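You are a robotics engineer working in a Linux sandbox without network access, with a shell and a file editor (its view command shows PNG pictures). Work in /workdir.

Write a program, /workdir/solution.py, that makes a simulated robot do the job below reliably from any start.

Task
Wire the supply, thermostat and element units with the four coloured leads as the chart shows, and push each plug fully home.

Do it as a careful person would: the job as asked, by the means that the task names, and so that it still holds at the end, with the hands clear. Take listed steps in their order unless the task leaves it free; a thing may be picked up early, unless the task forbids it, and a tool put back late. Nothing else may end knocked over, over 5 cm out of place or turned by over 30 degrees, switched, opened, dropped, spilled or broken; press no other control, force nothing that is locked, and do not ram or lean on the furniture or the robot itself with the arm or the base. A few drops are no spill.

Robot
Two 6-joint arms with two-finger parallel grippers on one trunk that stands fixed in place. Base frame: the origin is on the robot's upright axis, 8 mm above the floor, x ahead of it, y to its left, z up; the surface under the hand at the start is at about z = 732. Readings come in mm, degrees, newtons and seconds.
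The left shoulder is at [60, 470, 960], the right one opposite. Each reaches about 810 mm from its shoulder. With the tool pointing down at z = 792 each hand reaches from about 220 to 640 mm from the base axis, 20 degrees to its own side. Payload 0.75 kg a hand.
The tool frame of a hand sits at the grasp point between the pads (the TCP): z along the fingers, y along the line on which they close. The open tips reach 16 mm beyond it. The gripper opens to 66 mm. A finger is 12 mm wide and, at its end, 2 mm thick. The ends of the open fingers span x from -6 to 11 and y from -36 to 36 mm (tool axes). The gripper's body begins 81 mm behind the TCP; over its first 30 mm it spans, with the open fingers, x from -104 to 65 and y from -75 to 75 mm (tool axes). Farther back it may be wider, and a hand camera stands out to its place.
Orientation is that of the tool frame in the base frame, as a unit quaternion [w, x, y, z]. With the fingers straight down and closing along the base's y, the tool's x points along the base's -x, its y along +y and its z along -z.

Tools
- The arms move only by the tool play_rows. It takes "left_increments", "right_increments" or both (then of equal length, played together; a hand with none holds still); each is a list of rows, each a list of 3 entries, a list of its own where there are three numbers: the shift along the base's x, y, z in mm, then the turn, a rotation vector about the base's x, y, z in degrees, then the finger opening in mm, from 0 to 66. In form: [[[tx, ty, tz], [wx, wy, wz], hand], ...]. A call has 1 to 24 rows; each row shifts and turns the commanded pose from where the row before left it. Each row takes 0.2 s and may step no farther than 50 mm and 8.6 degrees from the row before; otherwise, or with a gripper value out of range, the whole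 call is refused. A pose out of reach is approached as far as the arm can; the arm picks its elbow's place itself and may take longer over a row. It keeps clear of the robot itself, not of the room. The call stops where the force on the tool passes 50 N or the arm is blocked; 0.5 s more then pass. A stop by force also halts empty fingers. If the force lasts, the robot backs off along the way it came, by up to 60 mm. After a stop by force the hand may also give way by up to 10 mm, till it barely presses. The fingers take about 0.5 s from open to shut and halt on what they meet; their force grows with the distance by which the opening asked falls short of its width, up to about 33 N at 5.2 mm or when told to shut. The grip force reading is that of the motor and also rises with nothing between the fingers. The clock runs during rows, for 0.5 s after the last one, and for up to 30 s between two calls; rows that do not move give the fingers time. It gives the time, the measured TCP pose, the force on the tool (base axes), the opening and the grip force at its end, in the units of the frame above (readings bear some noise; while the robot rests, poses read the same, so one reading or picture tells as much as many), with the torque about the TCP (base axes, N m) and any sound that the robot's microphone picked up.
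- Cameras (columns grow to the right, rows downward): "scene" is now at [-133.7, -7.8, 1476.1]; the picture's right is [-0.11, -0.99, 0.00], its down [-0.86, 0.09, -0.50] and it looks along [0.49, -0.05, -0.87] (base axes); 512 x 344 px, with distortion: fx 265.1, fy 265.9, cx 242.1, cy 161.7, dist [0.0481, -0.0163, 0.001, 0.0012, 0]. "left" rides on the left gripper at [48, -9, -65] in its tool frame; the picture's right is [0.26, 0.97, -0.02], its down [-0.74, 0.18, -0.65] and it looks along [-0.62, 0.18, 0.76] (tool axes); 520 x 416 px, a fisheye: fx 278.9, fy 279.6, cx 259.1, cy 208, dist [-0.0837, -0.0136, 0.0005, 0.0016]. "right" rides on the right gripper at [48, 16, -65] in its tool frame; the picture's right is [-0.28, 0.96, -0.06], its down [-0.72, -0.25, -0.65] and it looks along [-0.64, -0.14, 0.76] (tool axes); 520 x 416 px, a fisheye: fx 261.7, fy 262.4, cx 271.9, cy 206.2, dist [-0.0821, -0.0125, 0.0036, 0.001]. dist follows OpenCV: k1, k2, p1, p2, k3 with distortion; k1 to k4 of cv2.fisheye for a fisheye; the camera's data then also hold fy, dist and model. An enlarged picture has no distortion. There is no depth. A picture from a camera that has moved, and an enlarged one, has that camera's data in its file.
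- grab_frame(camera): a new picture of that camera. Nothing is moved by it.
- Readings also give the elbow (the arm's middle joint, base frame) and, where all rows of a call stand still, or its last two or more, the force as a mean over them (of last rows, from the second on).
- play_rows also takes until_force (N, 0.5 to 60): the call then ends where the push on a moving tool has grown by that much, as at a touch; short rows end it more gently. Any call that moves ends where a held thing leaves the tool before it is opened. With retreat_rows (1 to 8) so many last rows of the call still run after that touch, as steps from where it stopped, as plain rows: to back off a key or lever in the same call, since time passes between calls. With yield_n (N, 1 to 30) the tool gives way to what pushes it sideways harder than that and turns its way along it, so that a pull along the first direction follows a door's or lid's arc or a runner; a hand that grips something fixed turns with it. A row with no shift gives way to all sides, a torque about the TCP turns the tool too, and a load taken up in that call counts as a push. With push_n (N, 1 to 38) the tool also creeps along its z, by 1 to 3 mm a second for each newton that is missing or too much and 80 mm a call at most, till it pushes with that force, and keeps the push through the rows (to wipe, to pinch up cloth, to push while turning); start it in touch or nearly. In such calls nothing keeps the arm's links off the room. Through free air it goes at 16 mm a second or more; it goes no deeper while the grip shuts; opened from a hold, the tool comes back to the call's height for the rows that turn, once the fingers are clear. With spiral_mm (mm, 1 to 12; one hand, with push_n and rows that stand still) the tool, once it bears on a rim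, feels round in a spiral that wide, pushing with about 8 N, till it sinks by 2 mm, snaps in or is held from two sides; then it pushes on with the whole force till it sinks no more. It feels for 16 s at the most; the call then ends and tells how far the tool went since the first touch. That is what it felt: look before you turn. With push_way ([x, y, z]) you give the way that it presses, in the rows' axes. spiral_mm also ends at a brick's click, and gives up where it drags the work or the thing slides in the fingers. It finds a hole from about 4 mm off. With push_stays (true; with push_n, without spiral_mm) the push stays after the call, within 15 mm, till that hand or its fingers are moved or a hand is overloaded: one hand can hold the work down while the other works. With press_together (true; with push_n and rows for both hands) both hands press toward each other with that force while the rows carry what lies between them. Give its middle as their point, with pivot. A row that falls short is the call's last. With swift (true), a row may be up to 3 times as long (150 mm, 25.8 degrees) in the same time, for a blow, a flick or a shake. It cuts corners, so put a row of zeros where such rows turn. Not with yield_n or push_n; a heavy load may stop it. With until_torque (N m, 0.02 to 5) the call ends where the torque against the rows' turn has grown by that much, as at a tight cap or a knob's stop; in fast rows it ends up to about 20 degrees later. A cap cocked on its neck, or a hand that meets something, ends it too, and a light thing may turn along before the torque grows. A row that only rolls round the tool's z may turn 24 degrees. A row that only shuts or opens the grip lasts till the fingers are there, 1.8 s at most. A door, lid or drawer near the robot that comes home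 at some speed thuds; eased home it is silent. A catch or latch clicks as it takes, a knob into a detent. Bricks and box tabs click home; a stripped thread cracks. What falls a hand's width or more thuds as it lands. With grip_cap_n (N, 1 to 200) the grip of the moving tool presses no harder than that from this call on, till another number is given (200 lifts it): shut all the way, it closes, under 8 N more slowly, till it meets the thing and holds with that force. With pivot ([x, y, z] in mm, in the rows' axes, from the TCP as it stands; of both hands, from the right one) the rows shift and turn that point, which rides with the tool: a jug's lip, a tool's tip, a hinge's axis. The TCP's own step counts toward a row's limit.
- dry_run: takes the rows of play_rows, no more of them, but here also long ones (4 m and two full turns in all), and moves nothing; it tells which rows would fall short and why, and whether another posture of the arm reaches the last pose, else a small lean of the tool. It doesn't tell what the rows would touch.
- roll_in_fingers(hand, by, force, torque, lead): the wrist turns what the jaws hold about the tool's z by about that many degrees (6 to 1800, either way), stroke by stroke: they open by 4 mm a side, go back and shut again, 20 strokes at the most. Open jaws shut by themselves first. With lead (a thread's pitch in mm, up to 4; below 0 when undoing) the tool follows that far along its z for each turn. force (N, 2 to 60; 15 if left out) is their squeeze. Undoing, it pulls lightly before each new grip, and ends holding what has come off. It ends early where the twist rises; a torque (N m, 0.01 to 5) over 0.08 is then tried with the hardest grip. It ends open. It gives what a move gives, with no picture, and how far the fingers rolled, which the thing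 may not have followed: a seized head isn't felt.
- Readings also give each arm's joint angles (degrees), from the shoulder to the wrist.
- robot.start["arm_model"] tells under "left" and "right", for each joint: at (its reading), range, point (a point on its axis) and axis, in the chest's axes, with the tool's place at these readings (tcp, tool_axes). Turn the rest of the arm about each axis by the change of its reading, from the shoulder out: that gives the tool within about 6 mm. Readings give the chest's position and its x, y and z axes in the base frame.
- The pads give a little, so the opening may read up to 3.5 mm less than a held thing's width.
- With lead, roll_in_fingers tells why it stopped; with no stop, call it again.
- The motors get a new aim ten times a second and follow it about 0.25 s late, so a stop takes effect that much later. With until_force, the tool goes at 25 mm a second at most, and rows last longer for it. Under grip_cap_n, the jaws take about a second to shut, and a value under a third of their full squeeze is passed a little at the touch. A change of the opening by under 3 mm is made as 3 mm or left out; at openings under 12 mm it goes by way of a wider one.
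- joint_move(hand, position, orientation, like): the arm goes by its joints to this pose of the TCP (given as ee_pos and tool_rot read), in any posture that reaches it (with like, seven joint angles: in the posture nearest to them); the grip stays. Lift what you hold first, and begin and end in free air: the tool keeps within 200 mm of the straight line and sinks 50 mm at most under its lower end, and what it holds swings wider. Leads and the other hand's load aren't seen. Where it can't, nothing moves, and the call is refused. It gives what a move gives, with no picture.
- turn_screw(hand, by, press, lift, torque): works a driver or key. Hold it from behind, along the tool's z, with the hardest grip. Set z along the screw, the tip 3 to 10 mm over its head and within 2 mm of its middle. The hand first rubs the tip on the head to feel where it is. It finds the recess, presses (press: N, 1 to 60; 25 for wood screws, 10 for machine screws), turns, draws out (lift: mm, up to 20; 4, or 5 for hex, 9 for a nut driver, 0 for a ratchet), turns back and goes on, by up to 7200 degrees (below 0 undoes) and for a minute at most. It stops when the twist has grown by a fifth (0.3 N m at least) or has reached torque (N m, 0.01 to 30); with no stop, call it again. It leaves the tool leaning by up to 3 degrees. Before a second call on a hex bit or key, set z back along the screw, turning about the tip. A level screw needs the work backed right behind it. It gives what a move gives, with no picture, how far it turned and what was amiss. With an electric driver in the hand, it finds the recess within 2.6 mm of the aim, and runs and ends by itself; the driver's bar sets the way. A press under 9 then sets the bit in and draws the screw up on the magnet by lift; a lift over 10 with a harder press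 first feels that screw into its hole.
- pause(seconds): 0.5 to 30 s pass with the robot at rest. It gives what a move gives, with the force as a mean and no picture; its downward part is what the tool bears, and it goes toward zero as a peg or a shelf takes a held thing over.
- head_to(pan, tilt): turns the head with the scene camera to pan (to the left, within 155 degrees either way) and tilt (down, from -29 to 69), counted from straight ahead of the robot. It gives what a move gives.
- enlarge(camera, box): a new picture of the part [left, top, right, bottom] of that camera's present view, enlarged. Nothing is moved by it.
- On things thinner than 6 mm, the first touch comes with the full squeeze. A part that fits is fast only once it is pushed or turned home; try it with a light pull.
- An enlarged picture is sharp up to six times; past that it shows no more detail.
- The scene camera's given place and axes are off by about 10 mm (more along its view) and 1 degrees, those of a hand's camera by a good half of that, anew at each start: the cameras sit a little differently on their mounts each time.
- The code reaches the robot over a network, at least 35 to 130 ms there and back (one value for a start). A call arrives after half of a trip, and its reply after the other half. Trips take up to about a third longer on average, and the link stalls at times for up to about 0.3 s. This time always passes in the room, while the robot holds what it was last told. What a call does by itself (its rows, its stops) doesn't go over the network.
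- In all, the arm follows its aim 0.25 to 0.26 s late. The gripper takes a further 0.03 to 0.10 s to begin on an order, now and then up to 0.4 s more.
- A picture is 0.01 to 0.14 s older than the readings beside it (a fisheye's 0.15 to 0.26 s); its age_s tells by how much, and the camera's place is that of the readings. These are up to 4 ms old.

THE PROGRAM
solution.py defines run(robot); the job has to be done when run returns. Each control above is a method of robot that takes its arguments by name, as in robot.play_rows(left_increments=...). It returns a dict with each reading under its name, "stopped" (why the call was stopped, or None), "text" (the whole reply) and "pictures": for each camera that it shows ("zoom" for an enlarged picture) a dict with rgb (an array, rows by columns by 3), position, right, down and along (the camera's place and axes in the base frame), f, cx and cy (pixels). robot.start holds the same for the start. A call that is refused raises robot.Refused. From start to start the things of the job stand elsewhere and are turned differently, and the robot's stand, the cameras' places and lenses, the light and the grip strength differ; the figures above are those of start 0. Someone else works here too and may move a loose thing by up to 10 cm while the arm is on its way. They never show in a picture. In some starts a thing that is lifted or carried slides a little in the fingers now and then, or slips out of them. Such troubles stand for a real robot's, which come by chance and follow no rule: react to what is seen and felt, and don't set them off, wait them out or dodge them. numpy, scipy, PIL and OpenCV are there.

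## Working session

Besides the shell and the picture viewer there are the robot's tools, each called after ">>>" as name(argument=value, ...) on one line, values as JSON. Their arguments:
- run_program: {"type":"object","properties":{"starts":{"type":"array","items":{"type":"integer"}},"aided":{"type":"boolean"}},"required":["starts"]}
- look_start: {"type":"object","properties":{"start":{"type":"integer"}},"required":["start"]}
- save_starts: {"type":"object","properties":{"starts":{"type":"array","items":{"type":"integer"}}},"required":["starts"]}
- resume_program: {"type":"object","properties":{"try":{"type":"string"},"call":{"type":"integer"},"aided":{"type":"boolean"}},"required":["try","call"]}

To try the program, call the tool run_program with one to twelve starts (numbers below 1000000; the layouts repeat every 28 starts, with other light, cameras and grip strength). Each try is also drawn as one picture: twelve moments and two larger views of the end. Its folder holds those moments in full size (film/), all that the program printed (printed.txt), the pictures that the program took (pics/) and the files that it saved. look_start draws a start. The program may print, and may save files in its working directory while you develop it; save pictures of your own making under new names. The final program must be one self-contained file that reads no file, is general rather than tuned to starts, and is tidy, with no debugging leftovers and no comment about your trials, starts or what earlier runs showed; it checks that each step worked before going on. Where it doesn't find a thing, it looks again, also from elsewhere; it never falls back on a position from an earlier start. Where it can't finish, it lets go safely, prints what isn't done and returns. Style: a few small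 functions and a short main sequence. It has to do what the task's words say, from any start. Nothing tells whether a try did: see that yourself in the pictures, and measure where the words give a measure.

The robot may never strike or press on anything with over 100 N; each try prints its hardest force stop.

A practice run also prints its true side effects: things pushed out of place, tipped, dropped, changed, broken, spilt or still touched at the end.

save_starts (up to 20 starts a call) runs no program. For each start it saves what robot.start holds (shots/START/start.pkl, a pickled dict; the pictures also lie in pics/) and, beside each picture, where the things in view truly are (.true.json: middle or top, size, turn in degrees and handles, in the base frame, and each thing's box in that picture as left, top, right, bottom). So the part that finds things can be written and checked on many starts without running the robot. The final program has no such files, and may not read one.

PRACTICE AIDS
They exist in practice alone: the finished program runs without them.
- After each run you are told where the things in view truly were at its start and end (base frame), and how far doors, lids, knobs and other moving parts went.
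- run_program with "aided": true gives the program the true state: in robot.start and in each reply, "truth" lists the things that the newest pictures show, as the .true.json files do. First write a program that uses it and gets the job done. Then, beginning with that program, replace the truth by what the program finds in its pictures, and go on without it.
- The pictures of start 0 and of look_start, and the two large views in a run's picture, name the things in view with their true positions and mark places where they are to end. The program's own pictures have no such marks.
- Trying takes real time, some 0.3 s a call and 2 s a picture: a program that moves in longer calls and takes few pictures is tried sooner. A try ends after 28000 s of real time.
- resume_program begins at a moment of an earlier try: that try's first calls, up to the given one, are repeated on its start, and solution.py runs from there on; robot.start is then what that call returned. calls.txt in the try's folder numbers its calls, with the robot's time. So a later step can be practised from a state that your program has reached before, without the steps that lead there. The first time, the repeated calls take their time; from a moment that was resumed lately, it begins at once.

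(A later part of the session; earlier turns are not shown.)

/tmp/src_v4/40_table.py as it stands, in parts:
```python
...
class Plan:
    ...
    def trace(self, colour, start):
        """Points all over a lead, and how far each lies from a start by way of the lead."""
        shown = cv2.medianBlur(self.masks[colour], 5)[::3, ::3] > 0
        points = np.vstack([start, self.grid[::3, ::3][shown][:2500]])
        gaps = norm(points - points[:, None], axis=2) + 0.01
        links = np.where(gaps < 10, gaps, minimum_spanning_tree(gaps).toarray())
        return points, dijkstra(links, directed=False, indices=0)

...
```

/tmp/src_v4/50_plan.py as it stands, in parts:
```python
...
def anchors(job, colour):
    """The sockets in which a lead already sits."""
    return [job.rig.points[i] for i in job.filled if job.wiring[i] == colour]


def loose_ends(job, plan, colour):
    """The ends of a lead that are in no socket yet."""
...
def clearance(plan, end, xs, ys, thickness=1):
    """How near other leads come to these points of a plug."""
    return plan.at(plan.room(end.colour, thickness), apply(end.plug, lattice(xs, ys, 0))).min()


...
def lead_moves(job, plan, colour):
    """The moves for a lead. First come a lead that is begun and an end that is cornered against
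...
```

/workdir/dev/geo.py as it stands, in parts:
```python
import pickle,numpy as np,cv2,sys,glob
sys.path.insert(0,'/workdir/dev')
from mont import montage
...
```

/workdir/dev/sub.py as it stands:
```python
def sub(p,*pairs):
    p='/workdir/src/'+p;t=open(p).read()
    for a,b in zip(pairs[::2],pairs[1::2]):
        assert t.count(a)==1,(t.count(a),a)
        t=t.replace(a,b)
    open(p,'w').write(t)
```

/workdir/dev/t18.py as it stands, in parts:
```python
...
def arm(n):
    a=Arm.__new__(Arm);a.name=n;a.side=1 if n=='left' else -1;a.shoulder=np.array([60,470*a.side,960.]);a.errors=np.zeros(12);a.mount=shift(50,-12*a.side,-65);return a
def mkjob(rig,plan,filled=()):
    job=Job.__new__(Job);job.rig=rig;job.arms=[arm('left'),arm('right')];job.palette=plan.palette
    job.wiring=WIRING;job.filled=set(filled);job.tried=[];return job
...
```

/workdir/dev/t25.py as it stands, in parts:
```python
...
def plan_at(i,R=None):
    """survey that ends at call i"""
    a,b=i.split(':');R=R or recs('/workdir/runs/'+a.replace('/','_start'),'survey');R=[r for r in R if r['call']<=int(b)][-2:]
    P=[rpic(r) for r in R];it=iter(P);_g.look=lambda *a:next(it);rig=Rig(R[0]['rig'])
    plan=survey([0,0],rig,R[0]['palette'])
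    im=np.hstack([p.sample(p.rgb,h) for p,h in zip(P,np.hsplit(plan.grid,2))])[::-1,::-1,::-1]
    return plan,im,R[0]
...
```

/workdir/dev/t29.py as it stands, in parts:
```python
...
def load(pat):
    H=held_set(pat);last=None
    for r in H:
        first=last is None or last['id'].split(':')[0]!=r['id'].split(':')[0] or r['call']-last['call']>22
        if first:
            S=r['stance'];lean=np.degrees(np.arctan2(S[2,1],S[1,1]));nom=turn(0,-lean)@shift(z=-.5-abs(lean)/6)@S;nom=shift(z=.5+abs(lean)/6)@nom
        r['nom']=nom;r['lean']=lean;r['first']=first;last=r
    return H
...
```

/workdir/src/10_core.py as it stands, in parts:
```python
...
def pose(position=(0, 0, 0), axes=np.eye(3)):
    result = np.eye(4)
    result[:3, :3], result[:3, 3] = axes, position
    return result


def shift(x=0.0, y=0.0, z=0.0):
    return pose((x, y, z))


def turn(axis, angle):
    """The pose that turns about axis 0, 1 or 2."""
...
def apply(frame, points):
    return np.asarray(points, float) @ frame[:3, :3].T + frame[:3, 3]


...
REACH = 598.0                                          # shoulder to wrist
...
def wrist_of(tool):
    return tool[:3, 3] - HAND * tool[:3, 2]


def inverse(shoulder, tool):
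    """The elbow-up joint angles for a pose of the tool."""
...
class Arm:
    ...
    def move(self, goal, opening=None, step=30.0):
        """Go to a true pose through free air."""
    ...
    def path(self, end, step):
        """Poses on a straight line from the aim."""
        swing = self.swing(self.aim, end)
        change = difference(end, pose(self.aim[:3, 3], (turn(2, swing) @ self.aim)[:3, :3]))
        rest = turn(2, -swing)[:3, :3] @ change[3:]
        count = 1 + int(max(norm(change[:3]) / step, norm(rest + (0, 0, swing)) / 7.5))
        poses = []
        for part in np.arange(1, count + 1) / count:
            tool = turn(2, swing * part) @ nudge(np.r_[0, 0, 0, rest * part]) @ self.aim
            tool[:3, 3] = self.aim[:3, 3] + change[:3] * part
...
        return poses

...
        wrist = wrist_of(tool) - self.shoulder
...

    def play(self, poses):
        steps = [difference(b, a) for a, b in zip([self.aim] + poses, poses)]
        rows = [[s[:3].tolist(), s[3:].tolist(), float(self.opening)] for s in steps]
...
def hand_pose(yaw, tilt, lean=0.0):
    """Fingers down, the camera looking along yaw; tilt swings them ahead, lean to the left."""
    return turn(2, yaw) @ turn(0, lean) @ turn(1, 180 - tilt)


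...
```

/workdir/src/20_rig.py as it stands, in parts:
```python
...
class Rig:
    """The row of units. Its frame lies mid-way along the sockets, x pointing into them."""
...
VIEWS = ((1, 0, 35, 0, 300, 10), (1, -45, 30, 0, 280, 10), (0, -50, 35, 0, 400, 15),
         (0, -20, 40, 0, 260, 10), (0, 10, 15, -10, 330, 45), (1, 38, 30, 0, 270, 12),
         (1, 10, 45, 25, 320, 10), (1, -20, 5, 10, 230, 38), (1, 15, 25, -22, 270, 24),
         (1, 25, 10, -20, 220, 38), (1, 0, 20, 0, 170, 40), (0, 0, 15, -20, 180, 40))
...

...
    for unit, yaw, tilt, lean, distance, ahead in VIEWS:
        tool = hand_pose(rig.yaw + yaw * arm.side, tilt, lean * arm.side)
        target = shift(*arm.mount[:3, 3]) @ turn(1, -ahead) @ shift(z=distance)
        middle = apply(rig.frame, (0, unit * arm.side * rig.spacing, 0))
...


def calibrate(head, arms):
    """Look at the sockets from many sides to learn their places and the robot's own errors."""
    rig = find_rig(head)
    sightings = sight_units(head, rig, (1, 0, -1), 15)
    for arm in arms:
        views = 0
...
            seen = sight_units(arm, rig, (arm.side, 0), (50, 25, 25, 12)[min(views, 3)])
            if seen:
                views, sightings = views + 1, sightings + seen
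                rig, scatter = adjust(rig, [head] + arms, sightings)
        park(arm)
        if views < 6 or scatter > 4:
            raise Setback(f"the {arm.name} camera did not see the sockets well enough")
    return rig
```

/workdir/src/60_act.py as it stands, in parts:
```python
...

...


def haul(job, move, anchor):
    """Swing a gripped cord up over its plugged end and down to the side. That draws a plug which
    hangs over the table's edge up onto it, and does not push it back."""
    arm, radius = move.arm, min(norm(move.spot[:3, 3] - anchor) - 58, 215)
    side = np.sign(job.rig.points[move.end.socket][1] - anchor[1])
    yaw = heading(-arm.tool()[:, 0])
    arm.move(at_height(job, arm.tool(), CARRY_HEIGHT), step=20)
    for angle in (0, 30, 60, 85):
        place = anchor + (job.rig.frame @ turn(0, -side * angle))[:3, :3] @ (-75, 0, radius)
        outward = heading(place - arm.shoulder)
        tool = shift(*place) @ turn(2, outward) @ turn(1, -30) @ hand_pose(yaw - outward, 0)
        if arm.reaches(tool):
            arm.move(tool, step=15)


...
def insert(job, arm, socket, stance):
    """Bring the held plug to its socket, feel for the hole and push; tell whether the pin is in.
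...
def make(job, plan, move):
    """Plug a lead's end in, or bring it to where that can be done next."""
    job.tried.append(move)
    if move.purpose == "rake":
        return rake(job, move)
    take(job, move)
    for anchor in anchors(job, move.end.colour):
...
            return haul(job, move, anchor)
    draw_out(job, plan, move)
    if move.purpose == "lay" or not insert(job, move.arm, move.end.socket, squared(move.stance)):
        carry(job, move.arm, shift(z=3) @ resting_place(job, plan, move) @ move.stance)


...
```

View /workdir/view/m.png

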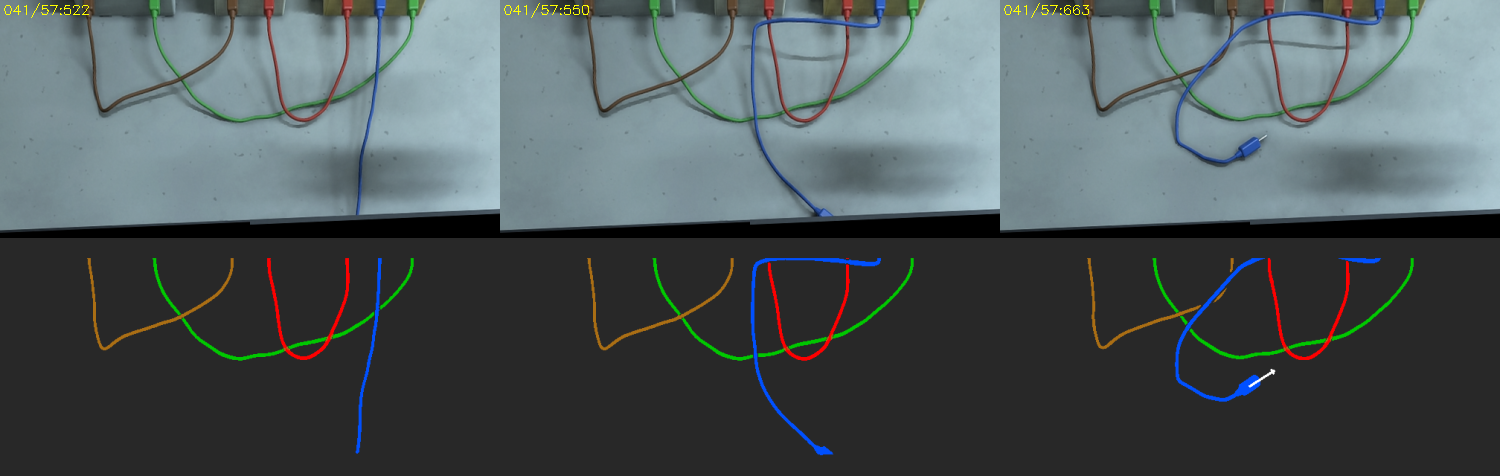

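```bash
cd /workdir && cat > /tmp/p5.py <<'E'
import sys;sys.path.insert(0,'/workdir/dev')
from sub import sub
sub('60_act.py',
"""    for anchor in anchors(job, move.end.colour):
        ahead, aside, _ = (anchor - move.end.place) @ job.rig.frame[:3, :3]
        if move.end.plug is None and ahead > 200 and abs(aside) < 120:
            return haul(job, move, anchor)
""","""    for anchor in anchors(job, move.end.colour):
        if hangs(job, plan, move.end, anchor):
            return haul(job, move, anchor)
""",
'''def haul(job, move, anchor):
''','''def hangs(job, plan, end, anchor):
    """Whether a lead runs straight from its plugged end over the table's front edge."""
    ahead, aside, _ = (anchor - end.place) @ job.rig.frame[:3, :3]
    return (end.plug is None and ahead > 200 and abs(aside) < 120
            and plan.trace(end.colour, anchor)[1].max() < 1.35 * ahead)


def haul(job, move, anchor):
''')
sub('20_rig.py',
'''def calibrate(head, arms):
''','''def viewpoints(arm, rig):
    """The poses from which an arm looks at the sockets, drawn in where they are beyond reach."""
    for unit, yaw, tilt, lean, distance, ahead in VIEWS:
        tool = hand_pose(rig.yaw + yaw * arm.side, tilt, lean * arm.side)
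        target = shift(*arm.mount[:3, 3]) @ turn(1, -ahead) @ shift(z=distance)
        middle = apply(rig.frame, (0, unit * arm.side * rig.spacing, 0))
        yield arm.drawn_in(shift(*(middle - (tool @ target)[:3, 3])) @ tool, REACH - 25)


def calibrate(head, arms):
''',
"""        for unit, yaw, tilt, lean, distance, ahead in VIEWS:
            tool = hand_pose(rig.yaw + yaw * arm.side, tilt, lean * arm.side)
            target = shift(*arm.mount[:3, 3]) @ turn(1, -ahead) @ shift(z=distance)
            middle = apply(rig.frame, (0, unit * arm.side * rig.spacing, 0))
            arm.move(shift(*(middle - (tool @ target)[:3, 3])) @ tool, 66, step=40)
""","""        for tool in viewpoints(arm, rig):
            arm.move(tool, 66, step=40)
""")
sub('10_core.py',
"""            wrist = wrist_of(tool) - self.shoulder
            tool[:3, 3] -= wrist * max(0, 1 - (REACH + 6) / norm(wrist))
            poses.append(tool)
        return poses
""",'''            poses.append(self.drawn_in(tool, REACH + 6))
        return poses

    def drawn_in(self, tool, reach):
        """A pose brought toward the shoulder until the wrist is within a reach."""
        wrist = wrist_of(tool) - self.shoulder
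        return shift(*wrist * min(0, reach / norm(wrist) - 1)) @ tool
''')
E
python3 /tmp/p5.py; cat > dev/t45.py <<'E'
"""planner's options at a recorded survey"""
from t25 import *
from t18 import mkjob
for i in sys.argv[1:]:
    plan,im,r=plan_at(i);job=mkjob(Rig(r['rig']),plan,r['filled']);print('#',i)
    for c in job.palette:
        ms=list(lead_moves(job,plan,c))
        for e in loose_ends(job,plan,c):
            b={}
            for m in ms:
                k=m.purpose+('' if m.purpose!='lay' else '0' if not m.gap else 'T')
                if m.end.socket==e.socket: b[k]=min(b.get(k,9999),round(m.cost))
            cl='' if e.plug is None else [round(float(clearance(plan,e,*a)),1) for a in (((-5,0,5),(-11,11),7),((-5,0,5),(-8,8),7),((-5,0,5),(-11,11)),(range(-11,12,2),(-4,0,4),2))]
            print(' ',c,e.socket,b,cl,[hangs(job,plan,e,a) for a in anchors(job,c)])
E
python3 dev/t45.py 041/69:142 041/69:168 041/69:212 041/83:402 041/57:522 041/57:550 041/56:542 037/29:527 037/46:454 2>&1 | grep -v "blue.*\[\]\|green.*\[\]"; python3 - <<'E'
import sys;sys.path.insert(0,'/workdir/dev')
from geo import *
st,c=pickle.load(open('runs/041_start73/calls.pkl','rb'));print(c[24][2]['text'][300:700]);print(np.array([r[0]+r[1] for r in c[24][1]['left_increments']]))
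sh=np.add(st['arm_model']['left']['point'][1],st['chest position']);r=c[24][2]
T=pose(r['left_ee_pos'],Rotation.from_quat(np.roll(r['left_tool_rot'],-1)).as_matrix());print(norm(wrist_of(T)-sh),inverse(sh,T))
E
```

```text
# 041/69:142
  red 4 {'layT': 796, 'plug': 679, 'lay0': 825} [54.0, 56.4, 0.0, 3.0] []
  red 5 {'layT': 722, 'plug': 561, 'lay0': 715} [2.2, 4.2, 0.0, 5.0] []
  brown 3 {'layT': 244} [0.0, 1.0, 0.0, 0.0] [False]
# 041/69:168
  red 4 {'layT': 785, 'plug': 661, 'lay0': 739} [27.4, 29.0, 26.4, 24.2] []
  red 5 {'layT': 692, 'lay0': 619} [13.2, 14.6, 12.2, 7.8] []
  brown 3 {'layT': 220} [1.4, 4.4, 0.0, 2.0] [False]
# 041/69:212
  red 4 {'layT': 740, 'plug': 637, 'lay0': 715} [96.7, 97.1, 96.1, 90.3] []
  red 5 {'layT': 717, 'lay0': 610} [10.0, 11.0, 8.6, 5.0] []
  brown 3 {'layT': 214} [0.0, 1.4, 0.0, 4.2] [False]
# 041/83:402
  brown 3 {'layT': 220, 'plug': 64, 'lay0': 207} [5.0, 8.0, 0.0, 5.0] [False]
# 041/57:522
  blue 1 {'layT': 187}  [np.True_]
# 041/57:550
  blue 1 {'layT': 184}  [np.False_]
# 041/56:542
  blue 6 {'layT': 187}  [np.True_]
# 037/29:527
  blue 1 {'layT': 187}  [np.True_]
# 037/46:454
  blue 1 {'layT': 187}  [np.True_]
t hand out of reach, approached as far as the arm can: row 5 (row 5: the arm is stretched; short by 20.0 mm and 3.0 degrees)
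right_ee_pos: [267.6, -333.7, 986.8]
right_tool_rot: [0.004, 0.003, 1.0, 0.004]
right_ft_force: [7.4, 4.9, 2.8]
right_moment: [-0.13, 0.25, 0.02]
right_width: 40.0
right_gripper_force: 0.1
right_joint angles: [33.2, -19.4, 0.0, 124.1, 0.2, 74.8, 33.3]
right_elbow: [24.0, -49
[[25.25 27.04 10.65  2.52 -2.23  6.01]
 [25.25 27.04 10.65  2.65 -2.08  6.01]
 [25.25 27.04 10.65  2.77 -1.91  6.01]
 [25.25 27.04 10.65  2.88 -1.74  6.01]
 [24.39 28.57 10.17  2.98 -1.57  6.01]
 [ 0.    0.    0.    0.    0.    0.  ]
 [ 0.    0.    0.    0.    0.    0.  ]]
605.1261790691376 [-62.4   60.45  16.78  32.91 103.46 -92.35]
```

```bash
cd /workdir && wc -l src/*.py && cat src/10_core.py
```

```text
  305 src/10_core.py
  164 src/20_rig.py
  131 src/30_plug.py
   90 src/40_table.py
  236 src/50_plan.py
  352 src/60_act.py
 1278 total
"""Wire the supply, thermostat and element units with the four leads as the chart shows.

Lengths are in mm, angles in degrees, forces in newtons; a pose is a 4 x 4 matrix.
"""
import itertools
from collections import namedtuple

import cv2
import numpy as np
from numpy.linalg import inv, norm
from scipy.ndimage import gaussian_filter
from scipy.optimize import least_squares, linear_sum_assignment
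from scipy.sparse.csgraph import dijkstra, minimum_spanning_tree
from scipy.spatial.transform import Rotation


class Setback(Exception):
    """A step did not come out as meant."""


# ---------------------------------------------------------------- geometry

def pose(position=(0, 0, 0), axes=np.eye(3)):
    result = np.eye(4)
    result[:3, :3], result[:3, 3] = axes, position
    return result


def shift(x=0.0, y=0.0, z=0.0):
    return pose((x, y, z))


def turn(axis, angle):
    """The pose that turns about axis 0, 1 or 2."""
    a, b = (axis + 1) % 3, (axis + 2) % 3
    result = np.eye(4)
    result[a, a] = result[b, b] = np.cos(np.radians(angle))
    result[b, a] = np.sin(np.radians(angle))
    result[a, b] = -result[b, a]
    return result


def nudge(values):
    """The pose of a shift and a rotation vector."""
    return pose(values[:3], cv2.Rodrigues(np.radians(values[3:6]))[0])


def difference(to, start):
    """The shift and rotation vector, in base axes, that lead from one pose to another."""
    spin = Rotation.from_matrix(to[:3, :3] @ start[:3, :3].T).as_rotvec(degrees=True)
    return np.r_[to[:3, 3] - start[:3, 3], spin]


def apply(frame, points):
    return np.asarray(points, float) @ frame[:3, :3].T + frame[:3, 3]


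def heading(vector):
    return np.degrees(np.arctan2(vector[1], vector[0]))


def lattice(xs, ys, zs):
    """All points with these coordinates; an axis with one value is left out of the shape."""
    return np.stack(np.meshgrid(xs, ys, zs, indexing="ij"), -1).squeeze().astype(float)


# ---------------------------------------------------------------- arm kinematics

JOINT_AXES = (2, 1, 1, 2, 1, 2)
LINKS = [shift(), shift(59.5, 0, 300), shift(z=200), shift(z=100), shift(z=104.7), shift(z=95)]
UPPER_ARM, ELBOW_OFFSET, FOREARM, HAND = 305.84, 11.218, 300.0, 199.7
REACH = 598.0                                          # shoulder to wrist
STIFFNESS = np.array([1.5, 3.0, 3.0, 1.5, 1.5, 0.6])   # N m a degree
PLAY = np.array([0.10, 0.75, 0.38, 0.06, 0.2, 0.08])   # lead of the aim that overcomes friction
BIAS = np.array([0, -0.25, -0.05, 0, 0, 0])            # lead of the aim in the middle of that play


def forward(shoulder, joints):
    """The tool's pose, and its Jacobian in metres and radians."""
    frame, origins, axes = pose(shoulder), [], []
    for axis, angle, link in zip(JOINT_AXES, joints, LINKS):
        origins.append(frame[:3, 3])
        axes.append(frame[:3, axis])
        frame = frame @ turn(axis, angle) @ link
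    return frame, np.hstack([np.cross(axes, frame[:3, 3] - origins) / 1000, axes]).T


def wrist_of(tool):
    return tool[:3, 3] - HAND * tool[:3, 2]


def inverse(shoulder, tool):
    """The elbow-up joint angles for a pose of the tool."""
    wrist = wrist_of(tool) - shoulder
    span = min(norm(wrist), UPPER_ARM + FOREARM - 0.01)
    slope = np.degrees(np.arccos(wrist[2] / norm(wrist)))
    lift, drop = (np.degrees(np.arccos((a * a + span * span - b * b) / (2 * a * span)))
                  for a, b in ((UPPER_ARM, FOREARM), (FOREARM, UPPER_ARM)))
    upper, fore = slope - lift - ELBOW_OFFSET, slope + drop
    hand = (turn(2, heading(wrist)) @ turn(1, fore)).T @ tool
    return np.array([heading(wrist), upper, fore - upper, heading(hand[:, 2]),
                     np.degrees(np.arccos(hand[2, 2])), heading([-hand[2, 0], hand[2, 1]])])


# ---------------------------------------------------------------- cameras

class Picture:
    """An enlarged picture, which has no distortion, and where it was taken from."""

    def __init__(self, data, camera):
        self.rgb, self.focus, self.centre = data["rgb"], data["f"], (data["cx"], data["cy"])
        self.camera, self.joints, self.read = camera, camera.joints(), camera_pose(data)
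        self.pose = camera.corrected(self.read, self.joints, camera.errors)

    def project(self, points, place=None):
        local = apply(inv(self.pose if place is None else place), points)
        return local[..., :2] / np.maximum(local[..., 2:], 1) * self.focus + self.centre

    def zoom(self, place):
        """Pixels a millimetre at a pose."""
        return self.focus / norm((place - self.pose)[:3, 3])

    def sample(self, image, points):
        """The values of an image of this picture at a two-dimensional array of points."""
        pixels = self.project(points).astype(np.float32)
        return cv2.remap(image, pixels[..., 0], pixels[..., 1], cv2.INTER_LINEAR)

    def grey(self):
        return cv2.cvtColor(self.rgb, cv2.COLOR_RGB2GRAY).astype(np.float32)


def camera_pose(data):
    axes = Rotation.from_matrix(np.c_[data["right"], data["down"], data["along"]])
    return pose(data["position"], axes.as_matrix())


class Head:
    """The scene camera; its errors are those of its place on the mount."""
    spread = np.array([8, 8, 14, 1, 1, 1.0])

    def __init__(self, robot, pan, tilt):
        self.robot, self.name, self.errors = robot, "scene", np.zeros(6)
        robot.head_to(pan=pan, tilt=tilt)
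        self.lens = robot.grab_frame(camera="scene")["pictures"]["scene"]

    def joints(self):
        return None

    def corrected(self, read, joints, errors):
        return read @ nudge(errors)

    def eye(self):
        return self.corrected(camera_pose(self.lens), None, self.errors)


def frame_pixels(camera, points):
    """Where points lie in a camera's whole, distorted view."""
    local, lens = apply(inv(camera.eye()), np.reshape(points, (-1, 3))), camera.lens
    aside = norm(local[:, :2], axis=1, keepdims=True) + 1e-9
    angle = np.minimum(np.arctan2(aside, local[:, 2:]), 0.95)
    radius = angle if lens.get("model") == "fisheye" else np.tan(angle)
    radius = radius * (1 + lens.get("dist", [0])[0] * radius ** 2)
    return local[:, :2] / aside * radius * lens["f"] + (lens["cx"], lens["cy"])


def look(camera, points):
    """A picture enlarged on these points."""
    pixels, size = frame_pixels(camera, points), np.array(camera.lens["rgb"].shape[1::-1])
    low = np.clip(pixels.min(0), 0, size - 30)
    high = np.clip(pixels.max(0), low + 30, size)
    reply = camera.robot.enlarge(camera=camera.name, box=[int(v) for v in (*low, *high)])
    return Picture(reply["pictures"]["zoom"], camera)


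# ---------------------------------------------------------------- arms

class Arm:
    """An arm and its camera; its errors are six joint offsets and the camera's place."""
    spread = np.array([0.7, 0.7, 0.7, 2.5, 2.5, 2.5, 5, 5, 5, 0.5, 0.5, 0.5])

    def __init__(self, robot, name):
        self.robot, self.name, self.reply = robot, name, robot.start
        self.side = 1 if name == "left" else -1
        self.shoulder = np.add(robot.start["arm_model"][name]["point"][1],
                               robot.start["chest position"])
        self.lens = robot.grab_frame(camera=name)["pictures"][name]
        self.mount = inv(self.reading()) @ camera_pose(self.lens)
        self.errors, self.miss, self.opening = np.zeros(12), np.zeros(3), 66.0
        self.aim, self.trim, self.origin = self.reading(), np.zeros(3), self.reading()

    def value(self, key):
        return np.array(self.reply[f"{self.name}_{key}"], float)

    def reading(self):
        return pose(self.value("ee_pos"),
                    Rotation.from_quat(np.roll(self.value("tool_rot"), -1)).as_matrix())

    def joints(self):
        return inverse(self.shoulder, self.reading())

    def tool(self):
        """Where the tool truly is."""
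        return forward(self.shoulder, self.joints() + self.errors[:6])[0]

    def corrected(self, read, joints, errors):
        true, told = (forward(self.shoulder, q)[0] for q in (joints + errors[:6], joints))
        return true @ inv(told) @ read @ nudge(errors[6:])

    def eye(self):
        return self.tool() @ self.mount @ nudge(self.errors[6:])

    def aim_for(self, goal, way=None, push=0.0):
        """The pose to command for a true one: it leads by what friction and the push take up."""
        wanted = inverse(self.shoulder, goal) - self.errors[:6]
        travel, give = wanted - self.joints(), 0
        if way is not None:
            jacobian = forward(self.shoulder, wanted)[1]
            travel = np.degrees(np.linalg.solve(jacobian, np.r_[way * 0.005, 0, 0, 0]))
            give = jacobian[:3].T @ way * push / STIFFNESS
        return forward(self.shoulder, wanted + BIAS + PLAY * np.clip(travel / 0.1, -1, 1) + give)[0]

    def move(self, goal, opening=None, step=30.0):
        """Go to a true pose through free air."""
        self.opening = self.opening if opening is None else opening
        poses = self.path(self.aim_for(goal), step)
        self.play(poses + poses[-1:] * 2)
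        drift = nudge(0.5 * difference(self.felt_aim(), self.aim))
        self.aim = pose(self.aim[:3, 3] + drift[:3, 3], (drift @ self.aim)[:3, :3])
        self.trim = np.zeros(3)

    def advance(self, goal, way, push=0.0):
        """Take one short step to a true pose, pushing along its way."""
        self.play(self.path(shift(*self.trim) @ self.aim_for(goal, way, push), 8))

    def glide(self, goal, way, length):
        """Come to a true pose along a straight way, steering by the readings."""
        for left in np.linspace(length, 0, 1 + round(length / 2.5)):
            stage = shift(*-way * left) @ goal
            self.advance(stage, way)
            self.trim += 0.55 * np.clip(difference(stage, self.tool())[:3], -4, 4)

    def relax(self):
        """Stop pressing on anything."""
        self.play(self.path(forward(self.shoulder, self.joints() + BIAS)[0], 12))

    def grip(self, opening):
        self.opening, self.origin = opening, self.origin if opening else self.tool()
        self.play([self.aim] * 2)
        return float(self.value("width"))

    def swing(self, start, end):
        """The turn about the vertical between two poses, the way round that the joints allow."""
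        return (inverse(self.shoulder, end) - inverse(self.shoulder, start)) @ (1, 0, 0, 0, 0, -1)

    def path(self, end, step):
        """Poses on a straight line from the aim."""
        swing = self.swing(self.aim, end)
        change = difference(end, pose(self.aim[:3, 3], (turn(2, swing) @ self.aim)[:3, :3]))
        rest = turn(2, -swing)[:3, :3] @ change[3:]
        count = 1 + int(max(norm(change[:3]) / step, norm(rest + (0, 0, swing)) / 7.5))
        poses = []
        for part in np.arange(1, count + 1) / count:
            tool = turn(2, swing * part) @ nudge(np.r_[0, 0, 0, rest * part]) @ self.aim
            tool[:3, 3] = self.aim[:3, 3] + change[:3] * part
            poses.append(self.drawn_in(tool, REACH + 6))
        return poses

    def drawn_in(self, tool, reach):
        """A pose brought toward the shoulder until the wrist is within a reach."""
        wrist = wrist_of(tool) - self.shoulder
        return shift(*wrist * min(0, reach / norm(wrist) - 1)) @ tool

    def play(self, poses):
        steps = [difference(b, a) for a, b in zip([self.aim] + poses, poses)]
        rows = [[s[:3].tolist(), s[3:].tolist(), float(self.opening)] for s in steps]
        for first in range(0, len(rows), 24):
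            self.reply = self.robot.play_rows(**{f"{self.name}_increments": rows[first:first + 24]})
            if self.reply["stopped"] or "out of reach" in self.reply["text"]:
                self.aim = self.reading()
                raise Setback(self.reply["stopped"] or f"the {self.name} arm fell short")
        self.aim = poses[-1]

    def felt_aim(self):
        """The commanded pose, reckoned from the motors' effort while nothing is touched."""
        tool, jacobian = forward(self.shoulder, self.joints())
        force = self.reply.get(f"{self.name}_mean force", self.value("ft_force"))
        lever = (wrist_of(tool) - tool[:3, 3]) / 1000
        wrench = np.r_[force, np.cross(lever, force) + self.value("moment")]
        return forward(self.shoulder, self.joints() - jacobian.T @ wrench / STIFFNESS)[0]

    def reaches(self, tool):
        joints = inverse(self.shoulder, tool) - self.errors[:6]
        return (230 < norm(wrist_of(tool) - self.shoulder) < REACH - 8 and abs(joints[3]) < 100
                and 12 < joints[4] < 118 and abs(joints[5]) < 165)


def hand_pose(yaw, tilt, lean=0.0):
    """Fingers down, the camera looking along yaw; tilt swings them ahead, lean to the left."""
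    return turn(2, yaw) @ turn(0, lean) @ turn(1, 180 - tilt)


def park(arm):
    arm.move(shift(270, 335 * arm.side, 980) @ hand_pose(0, 0), 40, step=45)
```

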